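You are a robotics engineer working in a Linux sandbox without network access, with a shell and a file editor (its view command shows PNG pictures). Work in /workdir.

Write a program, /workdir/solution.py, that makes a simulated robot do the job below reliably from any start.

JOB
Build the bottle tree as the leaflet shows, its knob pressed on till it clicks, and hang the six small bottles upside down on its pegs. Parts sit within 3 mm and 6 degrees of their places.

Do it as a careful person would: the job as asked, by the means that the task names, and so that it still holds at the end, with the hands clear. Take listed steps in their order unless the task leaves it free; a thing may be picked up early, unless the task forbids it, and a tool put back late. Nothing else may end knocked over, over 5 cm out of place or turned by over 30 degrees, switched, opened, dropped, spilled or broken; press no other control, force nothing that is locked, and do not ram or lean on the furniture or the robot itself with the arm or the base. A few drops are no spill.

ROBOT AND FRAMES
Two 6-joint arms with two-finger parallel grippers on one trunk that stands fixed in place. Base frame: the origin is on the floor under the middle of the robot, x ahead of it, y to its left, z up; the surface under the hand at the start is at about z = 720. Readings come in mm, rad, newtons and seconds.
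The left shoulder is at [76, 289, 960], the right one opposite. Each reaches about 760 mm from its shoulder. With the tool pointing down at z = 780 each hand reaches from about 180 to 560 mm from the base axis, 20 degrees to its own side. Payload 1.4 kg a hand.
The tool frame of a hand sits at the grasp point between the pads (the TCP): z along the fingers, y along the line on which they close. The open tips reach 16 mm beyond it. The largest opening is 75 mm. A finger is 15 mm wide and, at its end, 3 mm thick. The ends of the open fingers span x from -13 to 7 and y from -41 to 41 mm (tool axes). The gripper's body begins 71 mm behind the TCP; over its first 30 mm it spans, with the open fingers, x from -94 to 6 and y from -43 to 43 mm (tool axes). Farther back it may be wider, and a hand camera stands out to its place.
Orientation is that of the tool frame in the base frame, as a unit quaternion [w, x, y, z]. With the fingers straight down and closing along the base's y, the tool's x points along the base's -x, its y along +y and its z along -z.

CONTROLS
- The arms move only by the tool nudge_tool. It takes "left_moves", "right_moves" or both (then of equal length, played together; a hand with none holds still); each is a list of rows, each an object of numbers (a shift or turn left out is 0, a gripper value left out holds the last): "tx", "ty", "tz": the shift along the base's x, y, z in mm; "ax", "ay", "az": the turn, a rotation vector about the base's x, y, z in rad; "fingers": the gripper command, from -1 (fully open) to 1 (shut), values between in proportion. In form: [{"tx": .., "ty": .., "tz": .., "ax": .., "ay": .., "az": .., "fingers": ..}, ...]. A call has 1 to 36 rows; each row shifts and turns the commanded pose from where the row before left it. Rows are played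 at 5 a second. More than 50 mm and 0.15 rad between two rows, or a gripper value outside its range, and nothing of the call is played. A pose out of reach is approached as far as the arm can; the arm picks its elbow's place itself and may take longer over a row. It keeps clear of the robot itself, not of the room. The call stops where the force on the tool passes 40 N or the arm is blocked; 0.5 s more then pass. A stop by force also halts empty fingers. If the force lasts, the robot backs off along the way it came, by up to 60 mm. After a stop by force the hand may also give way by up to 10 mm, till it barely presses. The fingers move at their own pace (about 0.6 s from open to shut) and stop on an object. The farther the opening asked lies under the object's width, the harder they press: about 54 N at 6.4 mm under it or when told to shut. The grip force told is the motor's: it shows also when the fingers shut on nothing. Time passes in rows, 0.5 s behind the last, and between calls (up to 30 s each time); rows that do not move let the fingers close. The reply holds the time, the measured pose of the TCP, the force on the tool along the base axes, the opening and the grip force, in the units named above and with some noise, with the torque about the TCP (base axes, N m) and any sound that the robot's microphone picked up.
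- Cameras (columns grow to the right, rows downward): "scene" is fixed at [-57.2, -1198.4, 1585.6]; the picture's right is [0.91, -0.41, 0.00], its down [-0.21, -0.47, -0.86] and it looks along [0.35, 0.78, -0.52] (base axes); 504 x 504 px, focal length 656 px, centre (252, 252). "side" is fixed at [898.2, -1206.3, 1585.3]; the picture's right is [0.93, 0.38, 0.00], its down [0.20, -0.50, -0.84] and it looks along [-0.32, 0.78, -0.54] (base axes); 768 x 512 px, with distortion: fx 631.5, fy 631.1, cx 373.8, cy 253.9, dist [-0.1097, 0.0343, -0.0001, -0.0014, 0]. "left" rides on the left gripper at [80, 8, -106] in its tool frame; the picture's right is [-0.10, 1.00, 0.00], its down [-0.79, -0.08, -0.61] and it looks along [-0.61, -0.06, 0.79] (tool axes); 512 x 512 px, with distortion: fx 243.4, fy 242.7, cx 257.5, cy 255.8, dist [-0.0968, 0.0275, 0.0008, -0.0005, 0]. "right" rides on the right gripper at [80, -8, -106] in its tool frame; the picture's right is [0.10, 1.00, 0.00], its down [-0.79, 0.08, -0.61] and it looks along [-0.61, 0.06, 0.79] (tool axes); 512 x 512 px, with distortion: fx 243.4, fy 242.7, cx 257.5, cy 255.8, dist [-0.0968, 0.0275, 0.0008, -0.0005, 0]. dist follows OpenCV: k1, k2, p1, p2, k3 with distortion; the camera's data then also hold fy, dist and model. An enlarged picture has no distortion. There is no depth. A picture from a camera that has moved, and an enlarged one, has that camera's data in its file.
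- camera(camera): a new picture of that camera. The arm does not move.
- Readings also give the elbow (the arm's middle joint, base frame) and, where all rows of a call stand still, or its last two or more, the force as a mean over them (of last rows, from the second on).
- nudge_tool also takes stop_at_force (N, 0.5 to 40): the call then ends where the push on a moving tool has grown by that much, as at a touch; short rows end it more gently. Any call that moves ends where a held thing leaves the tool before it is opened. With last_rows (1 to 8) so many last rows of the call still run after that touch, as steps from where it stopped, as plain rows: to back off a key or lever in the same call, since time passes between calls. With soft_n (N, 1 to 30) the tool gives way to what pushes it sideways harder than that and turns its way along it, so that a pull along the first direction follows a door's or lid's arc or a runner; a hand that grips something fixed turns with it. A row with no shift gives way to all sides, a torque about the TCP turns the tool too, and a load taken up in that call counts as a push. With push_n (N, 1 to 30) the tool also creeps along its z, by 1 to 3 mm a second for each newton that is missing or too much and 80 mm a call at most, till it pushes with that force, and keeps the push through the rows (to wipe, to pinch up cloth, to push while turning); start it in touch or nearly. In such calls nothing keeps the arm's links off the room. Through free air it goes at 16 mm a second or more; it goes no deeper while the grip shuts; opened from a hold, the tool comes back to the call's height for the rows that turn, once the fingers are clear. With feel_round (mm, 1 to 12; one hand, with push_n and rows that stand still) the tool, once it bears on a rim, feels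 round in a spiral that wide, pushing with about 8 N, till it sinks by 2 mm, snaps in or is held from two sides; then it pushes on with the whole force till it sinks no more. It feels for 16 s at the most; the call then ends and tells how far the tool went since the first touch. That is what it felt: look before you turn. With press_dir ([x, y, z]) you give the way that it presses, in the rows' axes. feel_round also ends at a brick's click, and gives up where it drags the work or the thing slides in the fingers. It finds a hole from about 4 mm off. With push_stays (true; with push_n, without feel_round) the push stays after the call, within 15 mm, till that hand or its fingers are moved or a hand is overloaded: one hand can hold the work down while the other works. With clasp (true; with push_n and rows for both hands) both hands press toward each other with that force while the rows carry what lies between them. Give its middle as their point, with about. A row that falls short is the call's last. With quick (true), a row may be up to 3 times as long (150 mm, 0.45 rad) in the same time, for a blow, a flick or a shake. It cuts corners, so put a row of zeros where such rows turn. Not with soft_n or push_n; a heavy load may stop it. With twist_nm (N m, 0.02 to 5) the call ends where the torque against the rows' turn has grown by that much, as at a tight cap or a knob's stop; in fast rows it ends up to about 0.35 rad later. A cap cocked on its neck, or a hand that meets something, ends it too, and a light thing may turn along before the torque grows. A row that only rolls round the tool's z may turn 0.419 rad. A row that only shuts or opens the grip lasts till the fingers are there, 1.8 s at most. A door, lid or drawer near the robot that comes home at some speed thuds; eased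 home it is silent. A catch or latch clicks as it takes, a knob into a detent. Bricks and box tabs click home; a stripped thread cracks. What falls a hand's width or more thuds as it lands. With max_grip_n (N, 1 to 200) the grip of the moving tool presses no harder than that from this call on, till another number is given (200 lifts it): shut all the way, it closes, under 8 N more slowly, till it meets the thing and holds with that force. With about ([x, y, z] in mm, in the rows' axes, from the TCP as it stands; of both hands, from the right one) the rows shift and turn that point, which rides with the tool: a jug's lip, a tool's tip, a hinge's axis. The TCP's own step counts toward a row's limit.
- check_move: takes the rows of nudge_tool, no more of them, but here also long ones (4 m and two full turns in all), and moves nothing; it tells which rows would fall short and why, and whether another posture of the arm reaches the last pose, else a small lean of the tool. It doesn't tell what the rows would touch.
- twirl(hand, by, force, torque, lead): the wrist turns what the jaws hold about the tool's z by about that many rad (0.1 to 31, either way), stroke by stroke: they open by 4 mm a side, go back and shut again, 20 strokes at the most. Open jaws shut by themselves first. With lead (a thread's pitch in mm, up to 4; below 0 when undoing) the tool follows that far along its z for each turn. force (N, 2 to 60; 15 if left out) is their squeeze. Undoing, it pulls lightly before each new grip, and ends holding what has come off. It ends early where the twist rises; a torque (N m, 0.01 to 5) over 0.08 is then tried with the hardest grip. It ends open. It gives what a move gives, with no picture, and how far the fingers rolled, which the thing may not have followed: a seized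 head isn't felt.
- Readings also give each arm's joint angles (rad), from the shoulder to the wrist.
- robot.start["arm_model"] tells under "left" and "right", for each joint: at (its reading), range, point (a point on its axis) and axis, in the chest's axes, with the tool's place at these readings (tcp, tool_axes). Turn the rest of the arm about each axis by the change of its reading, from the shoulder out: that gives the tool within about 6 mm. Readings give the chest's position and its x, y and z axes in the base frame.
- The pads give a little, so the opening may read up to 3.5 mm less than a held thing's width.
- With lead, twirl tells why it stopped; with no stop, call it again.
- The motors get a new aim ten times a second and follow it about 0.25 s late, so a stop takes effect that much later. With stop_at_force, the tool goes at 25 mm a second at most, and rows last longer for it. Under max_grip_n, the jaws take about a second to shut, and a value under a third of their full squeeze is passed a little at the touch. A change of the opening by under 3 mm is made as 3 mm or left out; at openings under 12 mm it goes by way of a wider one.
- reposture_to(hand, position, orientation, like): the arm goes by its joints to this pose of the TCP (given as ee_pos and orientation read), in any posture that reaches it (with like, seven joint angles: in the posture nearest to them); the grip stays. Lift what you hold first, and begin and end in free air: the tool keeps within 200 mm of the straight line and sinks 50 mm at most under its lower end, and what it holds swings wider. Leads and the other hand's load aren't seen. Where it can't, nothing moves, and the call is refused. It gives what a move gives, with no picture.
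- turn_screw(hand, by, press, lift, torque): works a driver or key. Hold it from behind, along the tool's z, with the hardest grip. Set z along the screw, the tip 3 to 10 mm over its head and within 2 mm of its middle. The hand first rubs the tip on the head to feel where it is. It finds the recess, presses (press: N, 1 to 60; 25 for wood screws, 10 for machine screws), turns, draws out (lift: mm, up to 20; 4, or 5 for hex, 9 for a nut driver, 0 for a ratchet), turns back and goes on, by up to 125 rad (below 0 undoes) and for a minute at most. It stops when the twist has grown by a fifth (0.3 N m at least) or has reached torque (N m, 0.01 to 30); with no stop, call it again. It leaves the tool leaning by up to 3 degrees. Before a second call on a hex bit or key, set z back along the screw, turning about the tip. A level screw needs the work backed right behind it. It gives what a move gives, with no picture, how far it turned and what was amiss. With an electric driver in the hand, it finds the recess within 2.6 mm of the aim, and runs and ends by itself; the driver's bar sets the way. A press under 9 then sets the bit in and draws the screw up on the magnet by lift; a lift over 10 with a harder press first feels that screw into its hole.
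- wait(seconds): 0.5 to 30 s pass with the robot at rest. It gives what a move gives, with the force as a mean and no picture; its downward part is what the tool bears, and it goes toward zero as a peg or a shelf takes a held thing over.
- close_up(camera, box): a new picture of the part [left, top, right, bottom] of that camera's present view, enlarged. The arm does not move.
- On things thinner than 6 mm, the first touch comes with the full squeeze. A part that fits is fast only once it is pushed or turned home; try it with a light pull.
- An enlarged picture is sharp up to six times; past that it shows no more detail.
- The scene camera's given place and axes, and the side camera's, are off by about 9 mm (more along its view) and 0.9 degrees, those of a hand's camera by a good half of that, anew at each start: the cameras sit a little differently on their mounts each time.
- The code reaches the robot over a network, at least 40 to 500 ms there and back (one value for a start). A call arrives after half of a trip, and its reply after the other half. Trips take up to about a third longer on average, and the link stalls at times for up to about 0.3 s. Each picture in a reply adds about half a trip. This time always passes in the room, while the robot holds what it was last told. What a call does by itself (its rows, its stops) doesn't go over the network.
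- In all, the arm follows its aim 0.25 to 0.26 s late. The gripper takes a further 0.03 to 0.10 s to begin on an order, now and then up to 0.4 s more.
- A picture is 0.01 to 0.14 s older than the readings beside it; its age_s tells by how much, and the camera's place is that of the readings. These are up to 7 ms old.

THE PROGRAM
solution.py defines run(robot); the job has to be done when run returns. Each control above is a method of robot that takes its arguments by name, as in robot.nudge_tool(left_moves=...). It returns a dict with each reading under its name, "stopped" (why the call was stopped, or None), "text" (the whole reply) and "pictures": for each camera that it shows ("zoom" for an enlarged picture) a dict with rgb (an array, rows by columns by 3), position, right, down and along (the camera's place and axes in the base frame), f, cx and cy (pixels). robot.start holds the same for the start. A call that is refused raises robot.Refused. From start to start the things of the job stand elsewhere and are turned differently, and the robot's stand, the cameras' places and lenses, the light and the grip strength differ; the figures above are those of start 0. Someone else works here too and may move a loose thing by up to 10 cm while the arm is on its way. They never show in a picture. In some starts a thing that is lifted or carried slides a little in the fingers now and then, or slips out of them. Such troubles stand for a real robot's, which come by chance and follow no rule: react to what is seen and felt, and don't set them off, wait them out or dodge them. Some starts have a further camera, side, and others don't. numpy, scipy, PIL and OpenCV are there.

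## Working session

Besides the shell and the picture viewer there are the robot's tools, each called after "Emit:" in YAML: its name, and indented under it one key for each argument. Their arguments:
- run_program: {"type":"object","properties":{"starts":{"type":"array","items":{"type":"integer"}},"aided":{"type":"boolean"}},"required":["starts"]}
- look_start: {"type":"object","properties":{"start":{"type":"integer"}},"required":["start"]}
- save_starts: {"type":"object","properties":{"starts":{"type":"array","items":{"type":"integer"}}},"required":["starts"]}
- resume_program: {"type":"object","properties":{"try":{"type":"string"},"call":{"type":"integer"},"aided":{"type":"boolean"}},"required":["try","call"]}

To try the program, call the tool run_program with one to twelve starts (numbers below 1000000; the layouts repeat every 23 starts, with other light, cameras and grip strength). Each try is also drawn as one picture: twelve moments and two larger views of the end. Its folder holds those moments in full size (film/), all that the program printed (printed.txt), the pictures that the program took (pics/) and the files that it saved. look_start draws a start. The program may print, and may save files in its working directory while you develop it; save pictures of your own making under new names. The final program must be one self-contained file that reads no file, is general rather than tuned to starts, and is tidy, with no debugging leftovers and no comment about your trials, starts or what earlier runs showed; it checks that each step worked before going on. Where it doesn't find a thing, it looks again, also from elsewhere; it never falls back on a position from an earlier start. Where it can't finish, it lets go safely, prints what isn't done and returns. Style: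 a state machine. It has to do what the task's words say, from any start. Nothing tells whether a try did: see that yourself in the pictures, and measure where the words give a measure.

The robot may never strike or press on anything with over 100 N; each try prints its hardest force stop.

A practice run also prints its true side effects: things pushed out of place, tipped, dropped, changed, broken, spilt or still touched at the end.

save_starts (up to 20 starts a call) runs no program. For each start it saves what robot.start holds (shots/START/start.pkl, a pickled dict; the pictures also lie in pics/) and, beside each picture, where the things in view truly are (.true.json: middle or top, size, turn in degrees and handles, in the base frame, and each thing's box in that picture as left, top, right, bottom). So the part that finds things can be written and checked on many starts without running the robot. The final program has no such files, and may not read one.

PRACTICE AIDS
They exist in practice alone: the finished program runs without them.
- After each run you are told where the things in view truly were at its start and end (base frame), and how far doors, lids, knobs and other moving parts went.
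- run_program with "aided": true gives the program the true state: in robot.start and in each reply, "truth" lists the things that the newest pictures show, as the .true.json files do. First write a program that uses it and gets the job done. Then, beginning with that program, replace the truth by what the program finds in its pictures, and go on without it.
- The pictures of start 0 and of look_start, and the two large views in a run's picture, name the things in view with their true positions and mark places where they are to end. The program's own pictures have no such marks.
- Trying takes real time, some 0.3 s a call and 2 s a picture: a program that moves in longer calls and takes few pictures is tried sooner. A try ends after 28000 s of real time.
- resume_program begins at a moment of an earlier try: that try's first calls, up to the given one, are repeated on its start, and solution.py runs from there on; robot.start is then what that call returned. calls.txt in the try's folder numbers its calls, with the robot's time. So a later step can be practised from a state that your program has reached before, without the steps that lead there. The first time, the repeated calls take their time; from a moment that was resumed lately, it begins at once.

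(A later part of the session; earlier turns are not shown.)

```bash
cd /workdir && cat src/1_geometry.py src/2_shapes.py
```

```text
"""Builds the bottle tree as its leaflet shows and hangs the six bottles on its pegs.

The arms and cameras are not where they are read to be, so one Kalman filter holds their errors
together with the poses of all things, and every picture is matched against models of the parts.
A state machine works through the leaflet on top of that. Lengths are in mm, angles in rad.
"""
from dataclasses import dataclass, replace

import cv2
import numpy as np
from scipy.linalg import block_diag
from scipy.sparse.csgraph import dijkstra
from scipy.spatial import ConvexHull
from scipy.spatial.transform import Rotation

# ------------------------------------------------------------------------------------- geometry

TABLE = 720.0
UP = np.array([0.0, 0.0, 1.0])
DEG = np.pi / 180


def norm(v):
    return np.linalg.norm(v, axis=-1)


def unit(v):
    v = np.asarray(v, float)
    return v / np.maximum(norm(v), 1e-12)[..., None]


def wrap(angle, period=2 * np.pi):
    return (angle + period / 2) % period - period / 2


def ramp(value, low, high):
    return np.clip((value - low) / (high - low), 0, 1)


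def pose(axes=np.eye(3), place=(0, 0, 0)):
    """4 x 4 poses; like most of this section it takes whole arrays of them."""
    axes, place = np.asarray(axes, float), np.asarray(place, float)
    T = np.zeros(np.broadcast_shapes(axes.shape[:-2], place.shape[:-1]) + (4, 4))
    T[..., :3, :3], T[..., :3, 3], T[..., 3, 3] = axes, place, 1
    return T


def shift(x=0.0, y=0.0, z=0.0):
    return pose(place=np.stack(np.broadcast_arrays(x, y, z), -1))


def spin(axis, angle):
    """Turn about axis 0, 1 or 2."""
    angle = np.asarray(angle, float)
    T = np.zeros(angle.shape + (4, 4))
    i, j = (axis + 1) % 3, (axis + 2) % 3
    T[..., axis, axis] = T[..., 3, 3] = 1
    T[..., i, i] = T[..., j, j] = np.cos(angle)
    T[..., j, i], T[..., i, j] = np.sin(angle), -np.sin(angle)
    return T


def inverse(T):
    axes = np.swapaxes(T[..., :3, :3], -1, -2)
    return pose(axes, -(axes @ T[..., :3, 3:])[..., 0])


def carry(T, points):
    """Points of the frame T, given in the frame around it."""
    place = T[..., None, :3, 3] if T.ndim > 2 else T[:3, 3]
    return np.asarray(points, float) @ np.swapaxes(T[..., :3, :3], -1, -2) + place


def pose_of_step(step):
    """A step is a shift and a rotation vector."""
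    return pose(Rotation.from_rotvec(step[..., 3:]).as_matrix(), step[..., :3])


def step_of_pose(T):
    return np.concatenate([T[..., :3, 3], Rotation.from_matrix(T[..., :3, :3]).as_rotvec()], -1)


def adjoint(T):
    """Takes a small step in the frame T to the same motion in the frame around it."""
    axes = T[:3, :3]
    return np.block([[axes, np.cross(T[:3, 3], axes.T).T], [np.zeros((3, 3)), axes]])


def angle_between(a, b):
    return np.arccos(np.clip((unit(a) * unit(b)).sum(-1), -1, 1))


def yaw_of(T):
    return np.arctan2(T[..., 1, 0], T[..., 0, 0])


def spread(*sigmas):
    """Covariance of independent errors."""
    return np.diag(np.square(np.hstack(sigmas).astype(float)))


FLIP = spin(0, np.pi)

# ----------------------------------------------------------------------------------- kinematics

SIDE = {'left': 1.0, 'right': -1.0}
OTHER = {'left': 'right', 'right': 'left'}
SHOULDER = {hand: np.array([60.0, 300.0 * side, 960.0]) for hand, side in SIDE.items()}
SHOULDER_LINK, UPPER_ARM, WRIST_LINK = 20.0, 264.0, 74.0
FOREARM = np.array([245.0, 0.0, 60.0])
WRIST_TO_TCP = np.array([44.0, 0.0, 166.3])
TOOL = spin(1, np.pi / 2) @ shift(*WRIST_TO_TCP)
JOINT_AXES = (2, 1, 1, 1, 2, 0)
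JOINT_LOW = np.array([-2.58, -1.535, -1.2, -1.535, -1.535, -2.059])
JOINT_HIGH = np.array([2.58, 2.059, 1.483, 1.535, 1.535, 2.059])
LINK_MASSES = ((0.0, (0, 0, 0)), (1.2, (0, 0, 132)), (1.0, (130, 0, 55)), (0.45, (60, 0, 50)),
               (0.35, (20, 0, 0)), (0.75, (81, 0, -9)))


def link_frames(hand, q):
    """The frames behind each of the six joints."""
    q = np.asarray(q, float)
    places = (SHOULDER[hand], (SHOULDER_LINK, 0, 0), (0, 0, UPPER_ARM), FOREARM,
              (WRIST_LINK, 0, 0), (0, 0, 0))
    frames = [np.eye(4)]
    for joint, (axis, place) in enumerate(zip(JOINT_AXES, places)):
        link = spin(axis, q[..., joint])
        link[..., :3, 3] = place
        frames.append(frames[-1] @ link)
    return frames[1:]


def tool_pose(hand, q):
    return link_frames(hand, q)[-1] @ TOOL


def joints_for(hand, T):
    """Joint angles for tool poses, and the room they leave (below zero: out of reach)."""
    wrist = T[..., :3, 3] - T[..., :3, :3] @ WRIST_TO_TCP - SHOULDER[hand]
    base = np.arctan2(wrist[..., 1], wrist[..., 0])
    M = spin(2, -base)[..., :3, :3] @ T[..., :3, :3] @ TOOL[:3, :3].T
    pitch = np.arctan2(-M[..., 2, 0], M[..., 0, 0])
    out = norm(wrist[..., :2]) - SHOULDER_LINK - WRIST_LINK * np.cos(pitch)
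    high = wrist[..., 2] + WRIST_LINK * np.sin(pitch)
    fore = norm(FOREARM)
    stretch = (out ** 2 + high ** 2 - UPPER_ARM ** 2 - fore ** 2) / (2 * UPPER_ARM * fore)
    bend = np.arccos(np.clip(stretch, -1, 1))
    lift = np.arctan2(out, high) - np.arctan2(fore * np.sin(bend), UPPER_ARM + fore * np.cos(bend))
    elbow = bend - np.arctan2(FOREARM[0], FOREARM[2])
    q = np.stack([base, lift, elbow, pitch - lift - elbow, np.arcsin(np.clip(M[..., 1, 0], -1, 1)),
                  np.arctan2(-M[..., 1, 2], M[..., 1, 1])], -1)
    return q, np.minimum(np.minimum(q - JOINT_LOW, JOINT_HIGH - q).min(-1), bend - 0.25)


def joint_steps(hand, q):
    """Columns: the motion that each joint gives the tool, as a small step in the base frame."""
    frames = link_frames(hand, q)
    axes = np.array([frame[:3, axis] for frame, axis in zip(frames, JOINT_AXES)])
    return np.vstack([np.cross([frame[:3, 3] for frame in frames], axes).T, axes.T])


def gravity_torques(hand, q, load):
    """N m at the joints, with a load in kg between the fingers."""
    frames, steps = link_frames(hand, q), joint_steps(hand, q)
    weights = [(link, mass, carry(frames[link], middle))
               for link, (mass, middle) in enumerate(LINK_MASSES)]
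    weights.append((5, load, (frames[5] @ TOOL)[:3, 3]))
    return sum(-0.00981 * mass * (np.r_[UP, np.cross(place, UP)] @ steps) * (np.arange(6) <= link)
               for link, mass, place in weights)


def read_pose(hand, reply):
    w, x, y, z = reply[hand + '_orientation']
    return pose(Rotation.from_quat([x, y, z, w]).as_matrix(), reply[hand + '_ee_pos'])

# --------------------------------------------------------------------------------------- shapes

SAMPLE = 0.5


def sampled(length):
    """Fractions along a line, and for each the widest spacing in mm at which it is used."""
    count = max(int(length / SAMPLE), 1)
    index = np.arange(count) + 4096 - count // 2
    return (np.arange(count) + 0.5) / count, SAMPLE * np.minimum(index & -index, 64)


def pass_by(origin, points, centres):
    """How closely the rays from the origin to the points pass the centres."""
    rays, centres = points - origin, np.atleast_2d(centres) - origin
    along, lengths = rays @ centres.T, (rays ** 2).sum(1)[:, None]
    part = np.clip(along / lengths, 0, 1)
    return np.sqrt(np.abs((centres ** 2).sum(1) - 2 * part * along + part ** 2 * lengths))


class Shape:
    """A part in its own frame: its outline for the cameras and its solids for the planner.

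    lathes: (frame, profile of radius and height, indices of the corners that show as creases).
    hulls: corners of convex pieces. wires: (start, end, normals of the two faces, shows as crease).
    solids: cylinders and rings (frame, outer radius, inner radius, bottom, top).
    period: the turn about z after which it looks the same; 0 if it is round.
    """

    def __init__(self, name, colour, lathes=(), hulls=(), wires=(), solids=(), period=0.0):
        self.name, self.colour, self.period = name, colour, period
        self.edges, self.flanks, self.cones = [], [], []
        for lathe in lathes:
            self.add_lathe(*lathe)
        for start, end, first, second, crease in wires:
            start, line = np.asarray(start, float), np.subtract(end, start)
            part, spacing = sampled(norm(line))
            self.add_edge(start + np.outer(part, line), unit(line), unit(first), unit(second),
                          True, crease, spacing)
        self.edges = np.vstack(self.edges or [np.zeros((0, 15))])
        self.flanks = np.vstack(self.flanks or [np.zeros((0, 11))])
        self.cones = np.reshape(self.cones, (-1, 9))
        self.hulls = [ConvexHull(corners).equations for corners in hulls]
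        self.solids = np.reshape([[*carry(frame, UP * (low + high) / 2), *frame[:3, 2],
                                   (outer - inner) / 2, (outer + inner) / 2, (high - low) / 2]
                                  for frame, outer, inner, low, high in solids], (-1, 9))
        corners = np.vstack([self.edges[:, :3], *hulls])
        self.middle = (corners.min(0) + corners.max(0)) / 2
        self.radius = norm(corners - self.middle).max()

    def add_edge(self, points, tangents, first, second, convex, crease, spacing):
        edge = np.zeros((len(points), 15))
        edge[:, :3], edge[:, 3:6], edge[:, 6:9], edge[:, 9:12] = points, tangents, first, second
        edge[:, 12], edge[:, 13], edge[:, 14] = convex, crease, spacing
        self.edges.append(edge)

    def add_lathe(self, frame, profile, creases):
        profile, axis = np.array(profile, float), frame[:3, 2]
        lines = np.diff(profile, axis=0)
        normals = unit(lines[:, ::-1] * [1, -1])
        for k, ((radius, height), line, normal) in enumerate(zip(profile, lines, normals)):
            rise = line[1] or 0.01
            self.cones.append([*carry(frame, UP * height), *axis * np.sign(rise), radius,
                               line[0] / abs(rise), abs(rise)])
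            if normal[0] > 0.05:
                part, spacing = sampled(norm(line))
                flank = np.zeros((len(part), 11))
                flank[:, :3] = carry(frame, np.outer(height + part * line[1], UP))
                flank[:, 3:6], flank[:, 6], flank[:, 7:9] = axis, radius + part * line[0], normal
                flank[:, 9] = spacing
                self.flanks += [flank + side * np.eye(11)[10] for side in (-1, 1)]
            if k and radius:
                part, spacing = sampled(2 * np.pi * radius)
                out = (frame @ spin(2, 2 * np.pi * part))[:, :3, 0]
                before = normals[k - 1]
                self.add_edge(carry(frame, UP * height) + radius * out, np.cross(axis, out),
                              before[0] * out + before[1] * axis, normal[0] * out + normal[1] * axis,
                              before[0] * normal[1] > before[1] * normal[0], k in creases, spacing)

    def outline(self, eye, spacing):
        """Points, tangents and normals of the lines that face the eye, and which are silhouettes.

        spacing is the angle between points, seen from the eye.
        """
        edges = self.edges[self.edges[:, 14] >= spacing * norm(self.edges[:, :3] - eye)]
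        first, second = [(edges[:, k:k + 3] * (eye - edges[:, :3])).sum(1) > 0 for k in (6, 9)]
        rim = (first != second) & (edges[:, 12] > 0)
        shown = rim | (first & second & (edges[:, 13] > 0))
        edges, rim = edges[shown], rim[shown]

        flanks = self.flanks[self.flanks[:, 9] >= spacing * norm(self.flanks[:, :3] - eye)]
        centre, axis, radius, outward, upward, _, side = np.split(flanks, (3, 6, 7, 8, 9, 10), 1)
        above = ((eye - centre) * axis).sum(1, keepdims=True)
        towards = eye - centre - above * axis
        cosine = (radius - upward / outward * above) / (norm(towards)[:, None] + 1e-9)
        out = cosine * unit(towards) + side * np.sqrt(np.abs(1 - cosine ** 2)) * np.cross(axis, unit(towards))
        exists = np.abs(cosine[:, 0]) < 1
        return (np.vstack([edges[:, :3], (centre + radius * out)[exists]]),
                np.vstack([edges[:, 3:6], (outward * axis - upward * out)[exists]]),
                np.vstack([unit(edges[:, 6:9] + edges[:, 9:12]), (outward * out + upward * axis)[exists]]),
                np.r_[rim, np.ones(exists.sum(), bool)])

    def hides(self, eye, points):
        """Which of the points lie behind this shape, seen from the eye."""
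        hidden = pass_by(eye, points, self.middle)[:, 0] < self.radius
        if not hidden.any():
            return hidden
        rays = points[hidden] - eye
        start, axis = eye - self.cones[:, :3], self.cones[:, 3:6]
        radius, slope, length = self.cones[:, 6:].T
        height, climb = (start * axis).sum(1), rays @ axis.T
        radius = radius + slope * height
        a = (rays ** 2).sum(1)[:, None] - (1 + slope ** 2) * climb ** 2 + 1e-9
        b = rays @ start.T - climb * (height + slope * radius)
        square = b * b - a * ((start ** 2).sum(1) - height ** 2 - radius ** 2)
        hit = np.zeros(len(rays), bool)
        for side in (-1, 1):
            part = (side * np.sqrt(np.abs(square)) - b) / a
            level = height + part * climb
            hit |= ((square > 0) & (part > 0) & (part < 1) & (level > 0) & (level < length)).any(1)
        for planes in self.hulls:
            rate = rays @ planes[:, :3].T + 1e-12
            part = -(planes[:, :3] @ eye + planes[:, 3]) / rate
            hit |= np.where(rate < 0, part, 0).max(1) < np.where(rate > 0, part, 1).min(1).clip(max=1)
        hidden[hidden] = hit
        return hidden


class Balls:
    """Rows of centre and radius that stand for the arms, which only ever hide things."""

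    def __init__(self, balls):
        self.balls = balls

    def hides(self, eye, points):
        return (pass_by(eye, points, self.balls[:, :3]) < self.balls[:, 3]).any(1)


def prism(corners, bottom, top):
    """Hull and wires of an upright prism whose corners run anticlockwise."""
    corners = np.c_[corners, np.zeros(len(corners))]
    ends = np.roll(corners, -1, 0)
    normals = np.cross(ends - corners, UP)
    wires = []
    for start, end, before, normal in zip(corners, ends, np.roll(normals, 1, 0), normals):
        wires += [(start + UP * bottom, start + UP * top, before, normal, False),
                  (start + UP * top, end + UP * top, normal, UP, True),
                  (start + UP * bottom, end + UP * bottom, normal, -UP, False)]
    return {'hulls': [np.vstack([corners + UP * bottom, corners + UP * top])], 'wires': wires}


def sockets_at(height):
    return [spin(2, k * 120 * DEG) @ shift(48.5, 0, height) @ spin(1, 38 * DEG) for k in range(3)]


HERE = np.eye(4)
COLUMN, COLUMN_TOP, TIER_TOP = 24.0, 110.0, 85.0
PEG_RADIUS, PEG_LENGTH, SOCKET_DEPTH = 7.5, 115.0, 28.0
BOTTLE_LENGTH = 160.0
FOOT_SOCKETS, TIER_SOCKETS = sockets_at(73.3), sockets_at(66.0)
SOCKET = [(0, -58), (10, -58), (13.3, -31), (13.3, -0.8), (12.5, 0), (8.6, 0), (7.6, -1),
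          (7.6, -SOCKET_DEPTH), (0, -SOCKET_DEPTH)], (3, 6)
SPIGOT = [carry(spin(2, k * 120 * DEG), (7.6, side * 8.6, 0))[:2] for k in range(3) for side in (-1, 1)]
HOLES = [shift(x, y, 8) for x in (-50, 0, 50) for y in (-25, 25)]

FOOT = Shape(
    'foot', 'red', period=120 * DEG, **prism(SPIGOT, COLUMN_TOP, 128),
    lathes=[(HERE, [(0, 0), (119, 0), (129.3, 22), (126.3, 22), (116, 5), (40, 5), (COLUMN, 16),
                    (COLUMN, COLUMN_TOP - 1.2), (COLUMN - 1.2, COLUMN_TOP), (0, COLUMN_TOP)], (7,))]
    + [(socket, *SOCKET) for socket in FOOT_SOCKETS],
    solids=[(HERE, 120, -120, 0, 5), (HERE, 130, 117, 0, 22), (HERE, 36, -36, 0, 12),
            (HERE, COLUMN, -COLUMN, 0, COLUMN_TOP), (HERE, 12, -12, COLUMN_TOP, 130)]
    + [(socket, 13.5, -13.5, -45, 0) for socket in FOOT_SOCKETS])
TIER = Shape(
    'upper tier', 'red', period=120 * DEG,
    lathes=[(HERE, [(0, 0), (COLUMN - 1, 0), (COLUMN, 1), (COLUMN, TIER_TOP - 1.2), (COLUMN - 1.2, TIER_TOP),
                    (9, TIER_TOP), (9, 95.5), (7.5, 97), (0, 97)], (3, 6))]
    + [(socket, *SOCKET) for socket in TIER_SOCKETS],
    solids=[(HERE, COLUMN, -COLUMN, 0, TIER_TOP), (HERE, 9, -9, TIER_TOP, 97)]
    + [(socket, 13.5, -13.5, -45, 0) for socket in TIER_SOCKETS])
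KNOB = Shape(
    'knob', 'white',
    lathes=[(HERE, [(0, 0), (15, 0), (12.6, 20), (20, 24), (20, 31), (19.3, 33), (17.8, 34.8), (15.4, 36), (0, 36)], ())],
    solids=[(HERE, 15, -15, 0, 22), (HERE, 20, -20, 22, 36)])
PEG = Shape(
    'peg', 'white',
    lathes=[(HERE, [(0, 0), (5, 0), (PEG_RADIUS, 4), (PEG_RADIUS, PEG_LENGTH - 4), (5, PEG_LENGTH),
                    (0, PEG_LENGTH)], ())],
    solids=[(HERE, PEG_RADIUS, -PEG_RADIUS, 0, PEG_LENGTH)])
BOTTLE = Shape(
    'bottle', 'green',
    lathes=[(HERE, [(0, 0), (24.5, 0), (26.5, 2), (26.5, 80), (12.8, 108), (12.8, 153), (13.7, 155),
                    (13.7, 158.5), (12.5, BOTTLE_LENGTH), (0, BOTTLE_LENGTH)], ())],
    solids=[(HERE, 26.5, -26.5, 0, 84), (HERE, 22, -22, 84, 96), (HERE, 17, -17, 96, 106),
            (HERE, 13.5, -13.5, 106, BOTTLE_LENGTH)])
HOLDER = Shape(
    'peg holder', 'brown', period=180 * DEG, **prism([(70, -45), (70, 45), (-70, 45), (-70, -45)], 0, 40),
    solids=[(shift(x, 0, 0), 45, -45, 0, 40) for x in (-25, 25)]
    + [(shift(x, y, 0), 18, -18, 0, 40) for x in (-56, 0, 56) for y in (-31, 31)])

OPEN = 74.9
FINGER_BACK = np.array([(5.5, 0, 16), (5.5, 2.6, 16), (6.4, 4.2, 4), (7.4, 5.6, -10), (8.4, 10.1, -25),
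                        (9.5, 15.3, -40), (10.4, 19.4, -52), (10.9, 19.9, -60)])
FINGER_HEEL = np.array([(5.5, 0, 16), (-5.4, 0, 16.3), (-17.2, 0, 3), (-25.7, 0, -10), (-37, 0, -28)])
FINGERS = {side: Shape('finger', 'black', hulls=[(1, side, 1) * np.vstack(
    [FINGER_BACK[[1, 5]], FINGER_HEEL, [(x, y, -66) for x in (11, -70) for y in (0, 21)]])]) for side in (-1, 1)}
OPEN_FINGERS = Shape('open fingers', 'black', wires=[
    (*(line[k:k + 2] + (0, OPEN / 2, 0)) * (1, side, 1), np.multiply(front, (1, side, 1)),
     np.multiply(back, (1, side, 1)), False)
    for line, front, back in ((FINGER_BACK, (1, 0, -0.1), (0, 0.6, 1)), (FINGER_HEEL, (0, -1, 0), (-0.5, 0, 1)))
    for k in range(len(line) - 1) for side in (-1, 1)])
PALM = Shape('palm', 'black', hulls=[[(x, y, z) for x in (8, -94) for y in (-45, 45) for z in (-59, -200)]])
FINGER_BALLS = np.array([(x, y, z, radius) for z, y, radius, row in (
    (14.5, 1.3, 1.7, (4, -4)), (8, 1.8, 2.2, (4, -3, -10)), (0, 2.3, 2.7, (4, -6, -16)), (-9, 2.8, 3.3, (4, -9, -22)),
    (-19, 4, 5, (3, -12, -27)), (-30, 6, 7, (2, -16, -34)), (-43, 9, 9, (1, -18, -37, -54)),
    (-57, 12, 12, (0, -21, -42, -63, -84))) for x in row])
PALM_BALLS = np.array([(x, y, -78, 15) for x in (-6, -31, -57, -82) for y in (-31, 0, 31)]
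                      + [(-44, 0, z, 31) for z in (-108, -135, -162, -182)] + [(-80, 0, -100, 14)]
                      + [(x, 0, -120, 9) for x in (-5, 15, 35, 55)] + [(72, 0, -119, 13), (88, 0, -117, 23)])
LINK_BALLS = {1: np.array([(0, 0, 130, 38), (0, 0, 200, 38), (0, 0, 264, 45)]),
              2: np.array([(0, 0, 50, 45), (50, 0, 60, 35), (100, 0, 60, 33), (150, 0, 60, 33),
                           (195, 0, 60, 35), (245, 0, 60, 43)]),
              3: np.array([(35, 0, 55, 28), (74, 0, 50, 33), (74, 0, 72, 33)])}


def carry_balls(T, balls):
    centres = carry(T, balls[:, :3])
    return np.concatenate([centres, np.broadcast_to(balls[:, 3:], centres.shape[:-1] + (1,))], -1)


def hand_balls(opening):
    """The hand in its tool frame, fingers first."""
    return np.vstack([(FINGER_BALLS + (0, opening / 2, 0, 0)) * (1, side, 1, 1) for side in (-1, 1)]
                     + [PALM_BALLS])


def arm_balls(hand, q, tool_balls):
    frames = link_frames(hand, q)
    return np.concatenate([carry_balls(frames[link], balls) for link, balls in LINK_BALLS.items()]
                          + [carry_balls(frames[5] @ TOOL, tool_balls)], -2)


def carry_solids(T, solids):
    return np.hstack([carry(T, solids[:, :3]), solids[:, 3:6] @ T[:3, :3].T, solids[:, 6:]])


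def distances(points, solids):
    """Signed distance of each point from the nearest of the solids."""
    centres, axes = solids[:, :3], solids[:, 3:6]
    along = points @ axes.T - (centres * axes).sum(1)
    square = (points ** 2).sum(-1)[..., None] - 2 * points @ centres.T + (centres ** 2).sum(1)
    across = np.abs(np.sqrt(np.abs(square - along ** 2)) - solids[:, 7]) - solids[:, 6]
    along = np.abs(along) - solids[:, 8]
    return (np.maximum(along, across).clip(max=0) + np.hypot(along.clip(0), across.clip(0))).min(-1)
```

```bash
cd /workdir && cat src/3_belief.py src/4_vision.py
```

```text
# --------------------------------------------------------------------------------------- belief

@dataclass(frozen=True)
class Posture:
    """An arm as read: joint angles, the way each joint last went, opening in mm and load in kg."""
    q: np.ndarray
    sense: np.ndarray
    opening: float
    load: float = 0.0


@dataclass(eq=False)
class Body:
    """A thing or a camera. Its pose is local to its parent: the room (None), a hand or a body."""
    shape: Shape
    local: np.ndarray
    parent: object
    slot: slice
    known: bool = False
    misses: int = 0


JOINT_OFFSET = [0.04] * 6
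JOINT_SAG = [1e-5, 0.003, 0.003, 0.005, 0.004, 0.004]
JOINT_LASH = [0.002, 0.0007, 0.0007, 0.0007, 0.0015, 0.0015]
JOINT_SLACK = np.array([0.0015, 0.0015, 0.0015, 0.002, 0.0025, 0.0025])


class Belief:
    """Kalman filter over the errors of the joints and the poses of all bodies.

    A joint's error is an offset, a sag under its torque, a backlash and a slack that is
    forgotten as the arm moves on. A body's error is a small step in its own frame.
    """

    def __init__(self, postures):
        self.cov = np.zeros((0, 0))
        self.bodies = []
        self.errors = {hand: np.zeros(24) for hand in SIDE}
        self.slots = {hand: self.grow(spread(JOINT_OFFSET, JOINT_SAG, JOINT_LASH, JOINT_SLACK))
                      for hand in SIDE}
        self.postures = dict(postures)
        self.terms, self.joints, self.tools = {}, {}, {}
        self.visit(postures)

    def grow(self, cov):
        first = len(self.cov)
        self.cov = block_diag(self.cov, cov) if first else cov
        return slice(first, len(self.cov))

    def add(self, shape, local, cov, parent=None):
        self.bodies.append(Body(shape, local, parent, self.grow(cov)))
        return self.bodies[-1]

    def things(self, *shapes):
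        return [body for body in self.bodies if body.known and (not shapes or body.shape in shapes)]

    @staticmethod
    def error_terms(hand, posture):
        torques = gravity_torques(hand, posture.q, posture.load)
        return np.hstack([np.eye(6), np.diag(torques), np.diag(posture.sense), np.eye(6)])

    def visit(self, postures):
        """The arms now stand like this."""
        for hand, posture in postures.items():
            moved = np.abs(posture.q - self.postures[hand].q)
            self.forget_slack(hand, np.exp(-moved / 0.3 - moved.max() / 1.0))
            self.terms[hand] = self.error_terms(hand, posture)
        self.postures = dict(postures)
        self.correct(np.zeros(len(self.cov)))

    def forget_slack(self, hand, kept, size=1.0):
        slack = np.arange(self.slots[hand].stop - 6, self.slots[hand].stop)
        self.errors[hand][18:] *= kept
        self.cov[slack] *= kept[:, None]
        self.cov[:, slack] *= kept
        self.cov[slack, slack] += (1 - kept ** 2) * (size * JOINT_SLACK) ** 2

    def correct(self, change):
        for hand in SIDE:
            self.errors[hand] += change[self.slots[hand]]
            self.joints[hand] = self.postures[hand].q + self.terms[hand] @ self.errors[hand]
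            self.tools[hand] = tool_pose(hand, self.joints[hand])
        if self.bodies and change.any():
            steps = pose_of_step(np.array([change[body.slot] for body in self.bodies]))
            for body, step in zip(self.bodies, steps):
                body.local = body.local @ step

    def pose(self, node):
        if isinstance(node, Body):
            return self.pose(node.parent) @ node.local
        return self.tools[node] if node else HERE

    def motion(self, node):
        """How the errors move a node, as small steps in the base frame."""
        if isinstance(node, Body):
            motion = self.motion(node.parent)
            motion[:, node.slot] = adjoint(self.pose(node))
            return motion
        motion = np.zeros((6, len(self.cov)))
        if node:
            motion[:, self.slots[node]] = joint_steps(node, self.joints[node]) @ self.terms[node]
        return motion

    def relation(self, frame, node):
        """The pose of a node in the frame of another, and how the errors change it."""
        T = self.pose(node)
        return inverse(self.pose(frame)) @ T, adjoint(inverse(T)) @ (self.motion(node) - self.motion(frame))

    def doubt(self, frame, node):
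        effect = self.relation(frame, node)[1]
        return effect @ self.cov @ effect.T

    def fuse(self, frame, node, T, information, pull=np.zeros(6)):
        """Takes in a measure of node in frame, whose cost is a parabola in the step from T."""
        total = np.zeros(len(self.cov))
        for _ in range(3):
            now, effect = self.relation(frame, node)
            shared = self.cov @ effect.T
            gain = shared @ np.linalg.inv(np.eye(6) + information @ effect @ shared)
            change = gain @ (pull - information @ (step_of_pose(inverse(T) @ now) - effect @ total))
            self.correct(change - total)
            total = change
        self.cov -= gain @ information @ shared.T
        self.cov = (self.cov + self.cov.T) / 2

    def loosen(self, body, cov):
        self.cov[body.slot, body.slot] += cov

    def attach(self, body, parent):
        """The body stays where it is and moves with a new parent from now on."""
        body.local, effect = self.relation(parent, body)
        body.parent = parent
        self.cov[body.slot] = effect @ self.cov
        self.cov[:, body.slot] = self.cov @ effect.T

    def put(self, body, parent, local, cov):
        """Forgets where the body was."""
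        body.parent, body.local, body.known, body.misses = parent, local, True, 0
        self.cov[body.slot] = 0
        self.cov[:, body.slot] = 0
        self.loosen(body, cov)

    def rides_on(self, body, node):
        return body is node or body.parent == node or (isinstance(body.parent, Body)
                                                       and self.rides_on(body.parent, node))

    def riders(self, node):
        return [body for body in self.things() if self.rides_on(body, node)]

    def held(self, hand):
        return next((body for body in self.things() if body.parent == hand), None)
# --------------------------------------------------------------------------------------- vision

def picture_pose(picture):
    axes = np.column_stack([picture['right'], picture['down'], picture['along']])
    return pose(Rotation.from_matrix(axes).as_matrix(), picture['position'])


def sample(image, pixels):
    pixels = pixels.astype(np.float32)
    return cv2.remap(image, pixels[..., 0], pixels[..., 1], cv2.INTER_LINEAR,
                     borderMode=cv2.BORDER_REPLICATE)


class View:
    """One picture, with its colours taken relative to the grey of the table."""

    def __init__(self, camera, picture, postures, grey=None):
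        self.camera, self.postures = camera, postures
        self.focal = np.array([picture['f'], picture.get('fy', picture['f'])], float)
        self.centre = np.array([picture['cx'], picture['cy']], float) - 0.5
        self.lens = np.zeros(5) if picture.get('dist') is None else np.array(picture['dist'], float)
        self.rgb = np.asarray(picture['rgb'])[..., :3]
        self.size = np.array(self.rgb.shape[1::-1])
        self.grey = self.table_grey(picture_pose(picture)) if grey is None else grey
        self.cache = {}

    def table_grey(self, T):
        table = np.mgrid[320:700:8, -450:450:8, TABLE:TABLE + 1].reshape(3, -1).T
        table = carry(inverse(T), table)
        colours = sample(self.rgb, self.pixels(table[self.shows(table)])[None])[0].astype(float)
        colours = colours[colours.min(1) > 0.7 * colours.max(1)]
        return np.median(colours[colours.sum(1) > 0.6 * np.percentile(colours.sum(1), 80)], 0)

    def pixels(self, points):
        depth = np.maximum(points[..., 2], 1e-3)
        x, y = points[..., 0] / depth, points[..., 1] / depth
        k1, k2, p1, p2, k3 = self.lens
        r = x * x + y * y
        scale = 1 + r * (k1 + r * (k2 + r * k3)) + 2 * p1 * y + 2 * p2 * x
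        return np.stack([x * scale + p2 * r, y * scale + p1 * r], -1) * self.focal + self.centre

    def rays(self, pixels):
        flat = cv2.undistortPoints(((pixels - self.centre) / self.focal)[:, None], np.eye(3), self.lens)
        return np.c_[flat[:, 0], np.ones(len(flat))]

    def shows(self, points):
        pixels = self.pixels(points)
        return ((points[..., 2] > 20) & (norm(points[..., :2]) < 1.9 * points[..., 2])
                & ((pixels > 3) & (pixels < self.size - 4)).all(-1))

    def layers(self, colour):
        """The smoothed picture, with a fourth layer that tells how much a pixel has that colour."""
        if colour not in self.cache:
            image = cv2.GaussianBlur(self.rgb / self.grey.astype(np.float32), (0, 0), 0.7)
            red, green, blue = cv2.split(image)
            total = red + green + blue + 0.2
            redness = (red - np.maximum(green, blue)) / total
            if colour == 'red':
                share = ramp(redness, 0.12, 0.32)
            elif colour == 'green':
                share = ramp((green - np.maximum(red, blue)) / total, 0.01, 0.09)
            elif colour == 'brown':
                share = ramp((red - blue) / total, 0.04, 0.12) * ramp(redness, 0.28, 0.18)
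            elif colour == 'white':
                share = ramp(np.minimum(green, blue), 0.7, 1.4)
            else:
                share = ramp(total, 2.6, 1.2)
            self.cache[colour] = np.dstack([image, share]).astype(np.float32)
        return self.cache[colour]

    def directions(self, colour, blur):
        """At a coarse scale: the way edges run, and the way the colour grows."""
        if (colour, blur) not in self.cache:
            image = cv2.GaussianBlur(self.layers(colour), (0, 0), blur)
            dx, dy = [cv2.Sobel(image, cv2.CV_32F, *order, scale=blur / 8) for order in ((1, 0), (0, 1))]
            xx, yy, xy = [np.einsum('ijk,ijk->ij', a[..., :3], b[..., :3]) for a, b in ((dx, dx), (dy, dy), (dx, dy))]
            weight = 1 / (xx + yy + 0.03 ** 2)
            self.cache[colour, blur] = np.dstack([(xx - yy) * weight, 2 * xy * weight,
                                                  2.5 * dx[..., 3], 2.5 * dy[..., 3]])
        return self.cache[colour, blur]


def hidden(points, blockers):
    """Which points, given in the camera's frame, lie behind one of the (shape, pose) pairs."""
    result = np.zeros(len(points), bool)
    for shape, T in blockers:
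        back = inverse(T)
        result |= shape.hides(back[:3, 3], carry(back, points))
    return result


class Outline:
    """The visible lines of a shape that stands at T in the camera's frame, as points in the picture."""

    def __init__(self, view, shape, T, blockers):
        self.view, self.shape = view, shape
        eye, focal = inverse(T)[:3, 3], view.focal[0]
        spacing = np.clip(focal * shape.radius / norm(shape.middle - eye) / 18, 1.2, 3.5)
        points, tangents, normals, rim = shape.outline(eye, spacing / focal)
        keep = view.shows(carry(T, points))
        keep[keep] = ~shape.hides(eye, (points + 0.3 * normals)[keep])
        self.possible = keep.sum()
        points, tangents, normals, rim = points[keep], tangents[keep], normals[keep], rim[keep]
        seen = carry(T, points)
        out = unit(np.cross(tangents, points - eye))
        out = (out * np.where((out * normals).sum(1) < 0, -1, 1)[:, None]) @ T[:3, :3].T
        margin = out * (3 * seen[:, 2:] / focal + 0.5)
        keep = ~hidden(np.vstack([seen + margin, seen - margin]), blockers).reshape(2, -1).any(0)
        alike = [(other, place) for other, place in blockers if getattr(other, 'colour', '') == shape.colour]
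        self.plain = (rim & ~hidden(3 * (seen + 0.6 * margin), alike + [(shape, T)]))[keep]
        points, tangents, seen, out = points[keep], tangents[keep], seen[keep], out[keep]
        self.points, self.count = points, len(points)
        self.pixels = view.pixels(seen)
        self.scale = focal / norm(seen)
        rates = np.stack([view.pixels(seen + 0.01 * axis) - self.pixels for axis in np.eye(3)], -1) / 0.01
        self.along = unit((rates @ (tangents @ T[:3, :3].T)[..., None])[..., 0])
        self.out = self.along[:, ::-1] * (1, -1)
        self.out *= np.sign(np.einsum('ij,ijk,ik->i', self.out, rates, out))[:, None]
        rates = rates @ T[:3, :3]
        self.rates = np.concatenate([rates, np.cross(points[:, None], rates)], -1)
        self.outward_rates = np.einsum('ij,ijk->ik', self.out, self.rates)

    def doubt(self, cov):
        """How far off the lines may be, in pixels."""
        return np.sqrt(((self.outward_rates @ cov) * self.outward_rates).sum(1).mean())

    def scores(self, steps, blur):
        """How well the lines would lie on edges after each of the steps."""
        some = slice(None, None, max(self.count // 110, 1))
        (x, y), plain = self.out[some].T, self.plain[some]
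        wanted = np.stack([x * x - y * y, 2 * x * y, -x * plain, -y * plain], 1)
        pixels = self.pixels[some] + (self.rates[some] @ steps.T).transpose(2, 0, 1)
        found = sample(self.view.directions(self.shape.colour, blur), pixels)
        return found.reshape(len(steps), -1) @ wanted.ravel() / len(wanted)

    def edges(self, reach):
        """For each point: how far outward the best edge lies, its contrast, and the colour inside."""
        offsets = np.arange(-reach - 1, reach + 1.1, 0.5)
        lines = self.pixels[:, None] + offsets[:, None] * self.out[:, None]
        layers = self.view.layers(self.shape.colour)
        before, at, after = [sample(layers, lines + side * self.along[:, None]) for side in (-1.5, 0, 1.5)]
        profile = (before + at + after) / 3
        slope = profile[:, 2:] - profile[:, :-2]
        steep = norm(slope[..., :3])
        crossing = norm((after - before)[:, 2:-2, :3]) / 3
        contrast = (steep[:, 1:-1] - crossing).clip(0) / (0.4 + norm(profile[:, 2:-2, :3]))
        peak = (steep[:, 1:-1] > steep[:, :-2]) & (steep[:, 1:-1] >= steep[:, 2:])
        favour = 1 + np.clip(-6 * slope[:, 1:-1, 3], -0.7, 1.0) * self.plain[:, None]
        merit = peak * np.sqrt(contrast) * favour * np.exp(-(offsets[2:-2] / reach) ** 2)
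        rows, best = np.arange(self.count), merit.argmax(1)
        a, b, c = [steep[rows, best + k] for k in range(3)]
        offset = offsets[best + 2] + 0.25 * (a - c) / np.minimum(a - 2 * b + c, -1e-9) * peak[rows, best]
        return offset, contrast[rows, best] * peak[rows, best], profile[:, 1, 3]


@dataclass
class Match:
    """A shape fitted to one picture: its pose, the cost around it, and how well it fits."""
    T: np.ndarray
    information: np.ndarray
    pull: np.ndarray
    quality: float
    colour: float
    weight: float
    surprise: float


FEWEST_POINTS = 14
DRAWS = np.random.default_rng(0).standard_normal((1500, 6))


def search_widely(view, shape, T, cov, blockers):
    """A step from T that puts the outline near its edges, by rounds of ever closer trials."""
    values, vectors = np.linalg.eigh(cov)
    root = vectors * np.sqrt(values.clip(0))
    draws, width = np.zeros((1, 6)), 1.3
    outline = Outline(view, shape, T, blockers)
    while outline.count >= FEWEST_POINTS and width * outline.doubt(cov) > 1.3:
        blur = min(0.3 * width * outline.doubt(cov), 0.12 * shape.radius * outline.scale.mean())
        best = draws[0]
        draws = np.vstack([draws, np.resize(draws, DRAWS.shape) + width * DRAWS])
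        scores = outline.scores((draws - best) @ root.T, 2 ** int(np.clip(np.log2(blur) + 0.5, 0, 3)))
        draws = draws[np.argsort(0.004 * (draws ** 2).sum(1) - scores)[:12]]
        outline = Outline(view, shape, T @ pose_of_step(root @ draws[0]), blockers)
        width *= 0.45
    return root @ draws[0]


def match(view, shape, T, cov, blockers):
    """Fits a shape expected at T, give or take cov; None if too little of it is in view."""
    step = np.r_[search_widely(view, shape, T, cov, blockers), 0]
    prior = block_diag(cov, 0.3 ** 2)
    for reach in (5, 3, 2.5):
        start, fitted = step, T @ pose_of_step(step[:6])
        outline = Outline(view, shape, fitted, blockers)
        if outline.count < FEWEST_POINTS:
            return None
        offset, contrast, colour = outline.edges(reach)
        rates = np.c_[outline.outward_rates, outline.plain]
        offset = offset - rates[:, 6] * start[6]
        noise = np.hypot(0.45, 0.12 * outline.scale)
        trust = ramp(contrast, 0.012, 0.07) / noise ** 2 * min(1, 60 / outline.count)
        for _ in range(4):
            miss = offset - rates @ (step - start)
            weights = trust / (1 + (miss / (0.8 * reach * noise)) ** 2) ** 2
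            information, pull = (rates.T * weights) @ rates, rates.T @ (weights * offset)
            force = np.linalg.solve(np.eye(7) + information @ prior, pull + information @ start)
            step = prior @ force
    good = ramp(contrast, 0.012, 0.03) * ramp(np.abs(offset - rates @ (step - start)) / noise, 3.0, 1.5)
    share = np.where(outline.plain, 1.0, 0.25)
    to_middle = adjoint(pose(fitted[:3, :3].T, shape.middle))
    depth = norm(carry(fitted, shape.middle))
    across = np.hypot(0.12, 0.2 * depth / view.focal[0])
    model = block_diag(to_middle @ spread(across, across, 0.003 * depth, [0.003] * 3) @ to_middle.T, prior[6, 6])
    soften = np.linalg.inv(np.eye(7) + information @ model)
    return Match(fitted, (soften @ information)[:6, :6], (soften @ (pull + information[:, 6] * start[6]))[:6],
                 good @ share / share.sum(), colour @ outline.plain / max(outline.plain.sum(), 1),
                 share.sum(), float(force[:6] @ step[:6]))


GRID = 4.0
GRID_X, GRID_Y = np.arange(170, 900, GRID), np.arange(-760, 760, GRID)


def scan(evidence, shape, rest):
    """Likely poses on the table of a shape that rests so, best first.

    evidence: for each view its pose and a mask of the pixels that nothing known accounts for.
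    """
    solids = carry_solids(rest, shape.solids)
    reach = int((shape.radius + norm(carry(rest, shape.middle)[:2]) + 20) / GRID)
    around = np.mgrid[-reach:reach + 1, -reach:reach + 1].transpose(1, 2, 0) * GRID
    upright = abs(rest[2, 2]) > 0.99
    yaws = np.arange(0, (shape.period if upright else 2 * np.pi) or 0.01, 12 * DEG)
    top = (solids[:, 2] + np.abs(solids[:, 5]) * solids[:, 8]
           + norm(solids[:, 3:5]) * (solids[:, 6] + solids[:, 7])).max()
    levels = int(np.clip(top / 14, 2, 7))
    sums = np.zeros((len(yaws), 2, len(GRID_X), len(GRID_Y), 2), np.float32)
    sizes = np.zeros((len(yaws), 2))
    for height in (np.arange(levels) + 0.5) * top / levels:
        plane = np.stack(np.broadcast_arrays(GRID_X[:, None], GRID_Y, TABLE + height), -1)
        votes = np.zeros(plane.shape[:2] + (2,), np.float32)
        for view, T, free in evidence:
            seen = carry(inverse(T), plane).astype(np.float32)
            layers = np.dstack([view.layers(shape.colour)[..., 3] * free, free])
            votes += sample(layers, view.pixels(seen)) * view.shows(seen)[..., None]
        cut = np.dstack([around, np.full(around.shape[:2], height)])
        for k, yaw in enumerate(yaws):
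            gap = distances(carry(spin(2, -yaw), cut), solids)
            for side, kernel in enumerate([gap < 0, (gap > 7) & (gap < 18)]):
                sums[k, side] += cv2.filter2D(votes, -1, kernel.astype(np.float32), borderType=cv2.BORDER_CONSTANT)
                sizes[k, side] += kernel.sum()
    seen = sums[..., 1] / sizes[..., None, None]
    shares = sums[..., 0] / (sums[..., 1] + 1)
    scores = (shares[:, 0] - shares[:, 1]) * seen.min(1) / (seen.min(1) + 0.6)
    best = scores.max(0).astype(np.float32)
    peaks = np.argwhere((best == cv2.dilate(best, np.ones((7, 7)))) & (best > 0.04))
    return [(best[i, j], shift(GRID_X[i], GRID_Y[j], TABLE) @ spin(2, yaws[scores[:, i, j].argmax()]) @ rest)
            for i, j in sorted(peaks, key=lambda peak: -best[tuple(peak)])]
```

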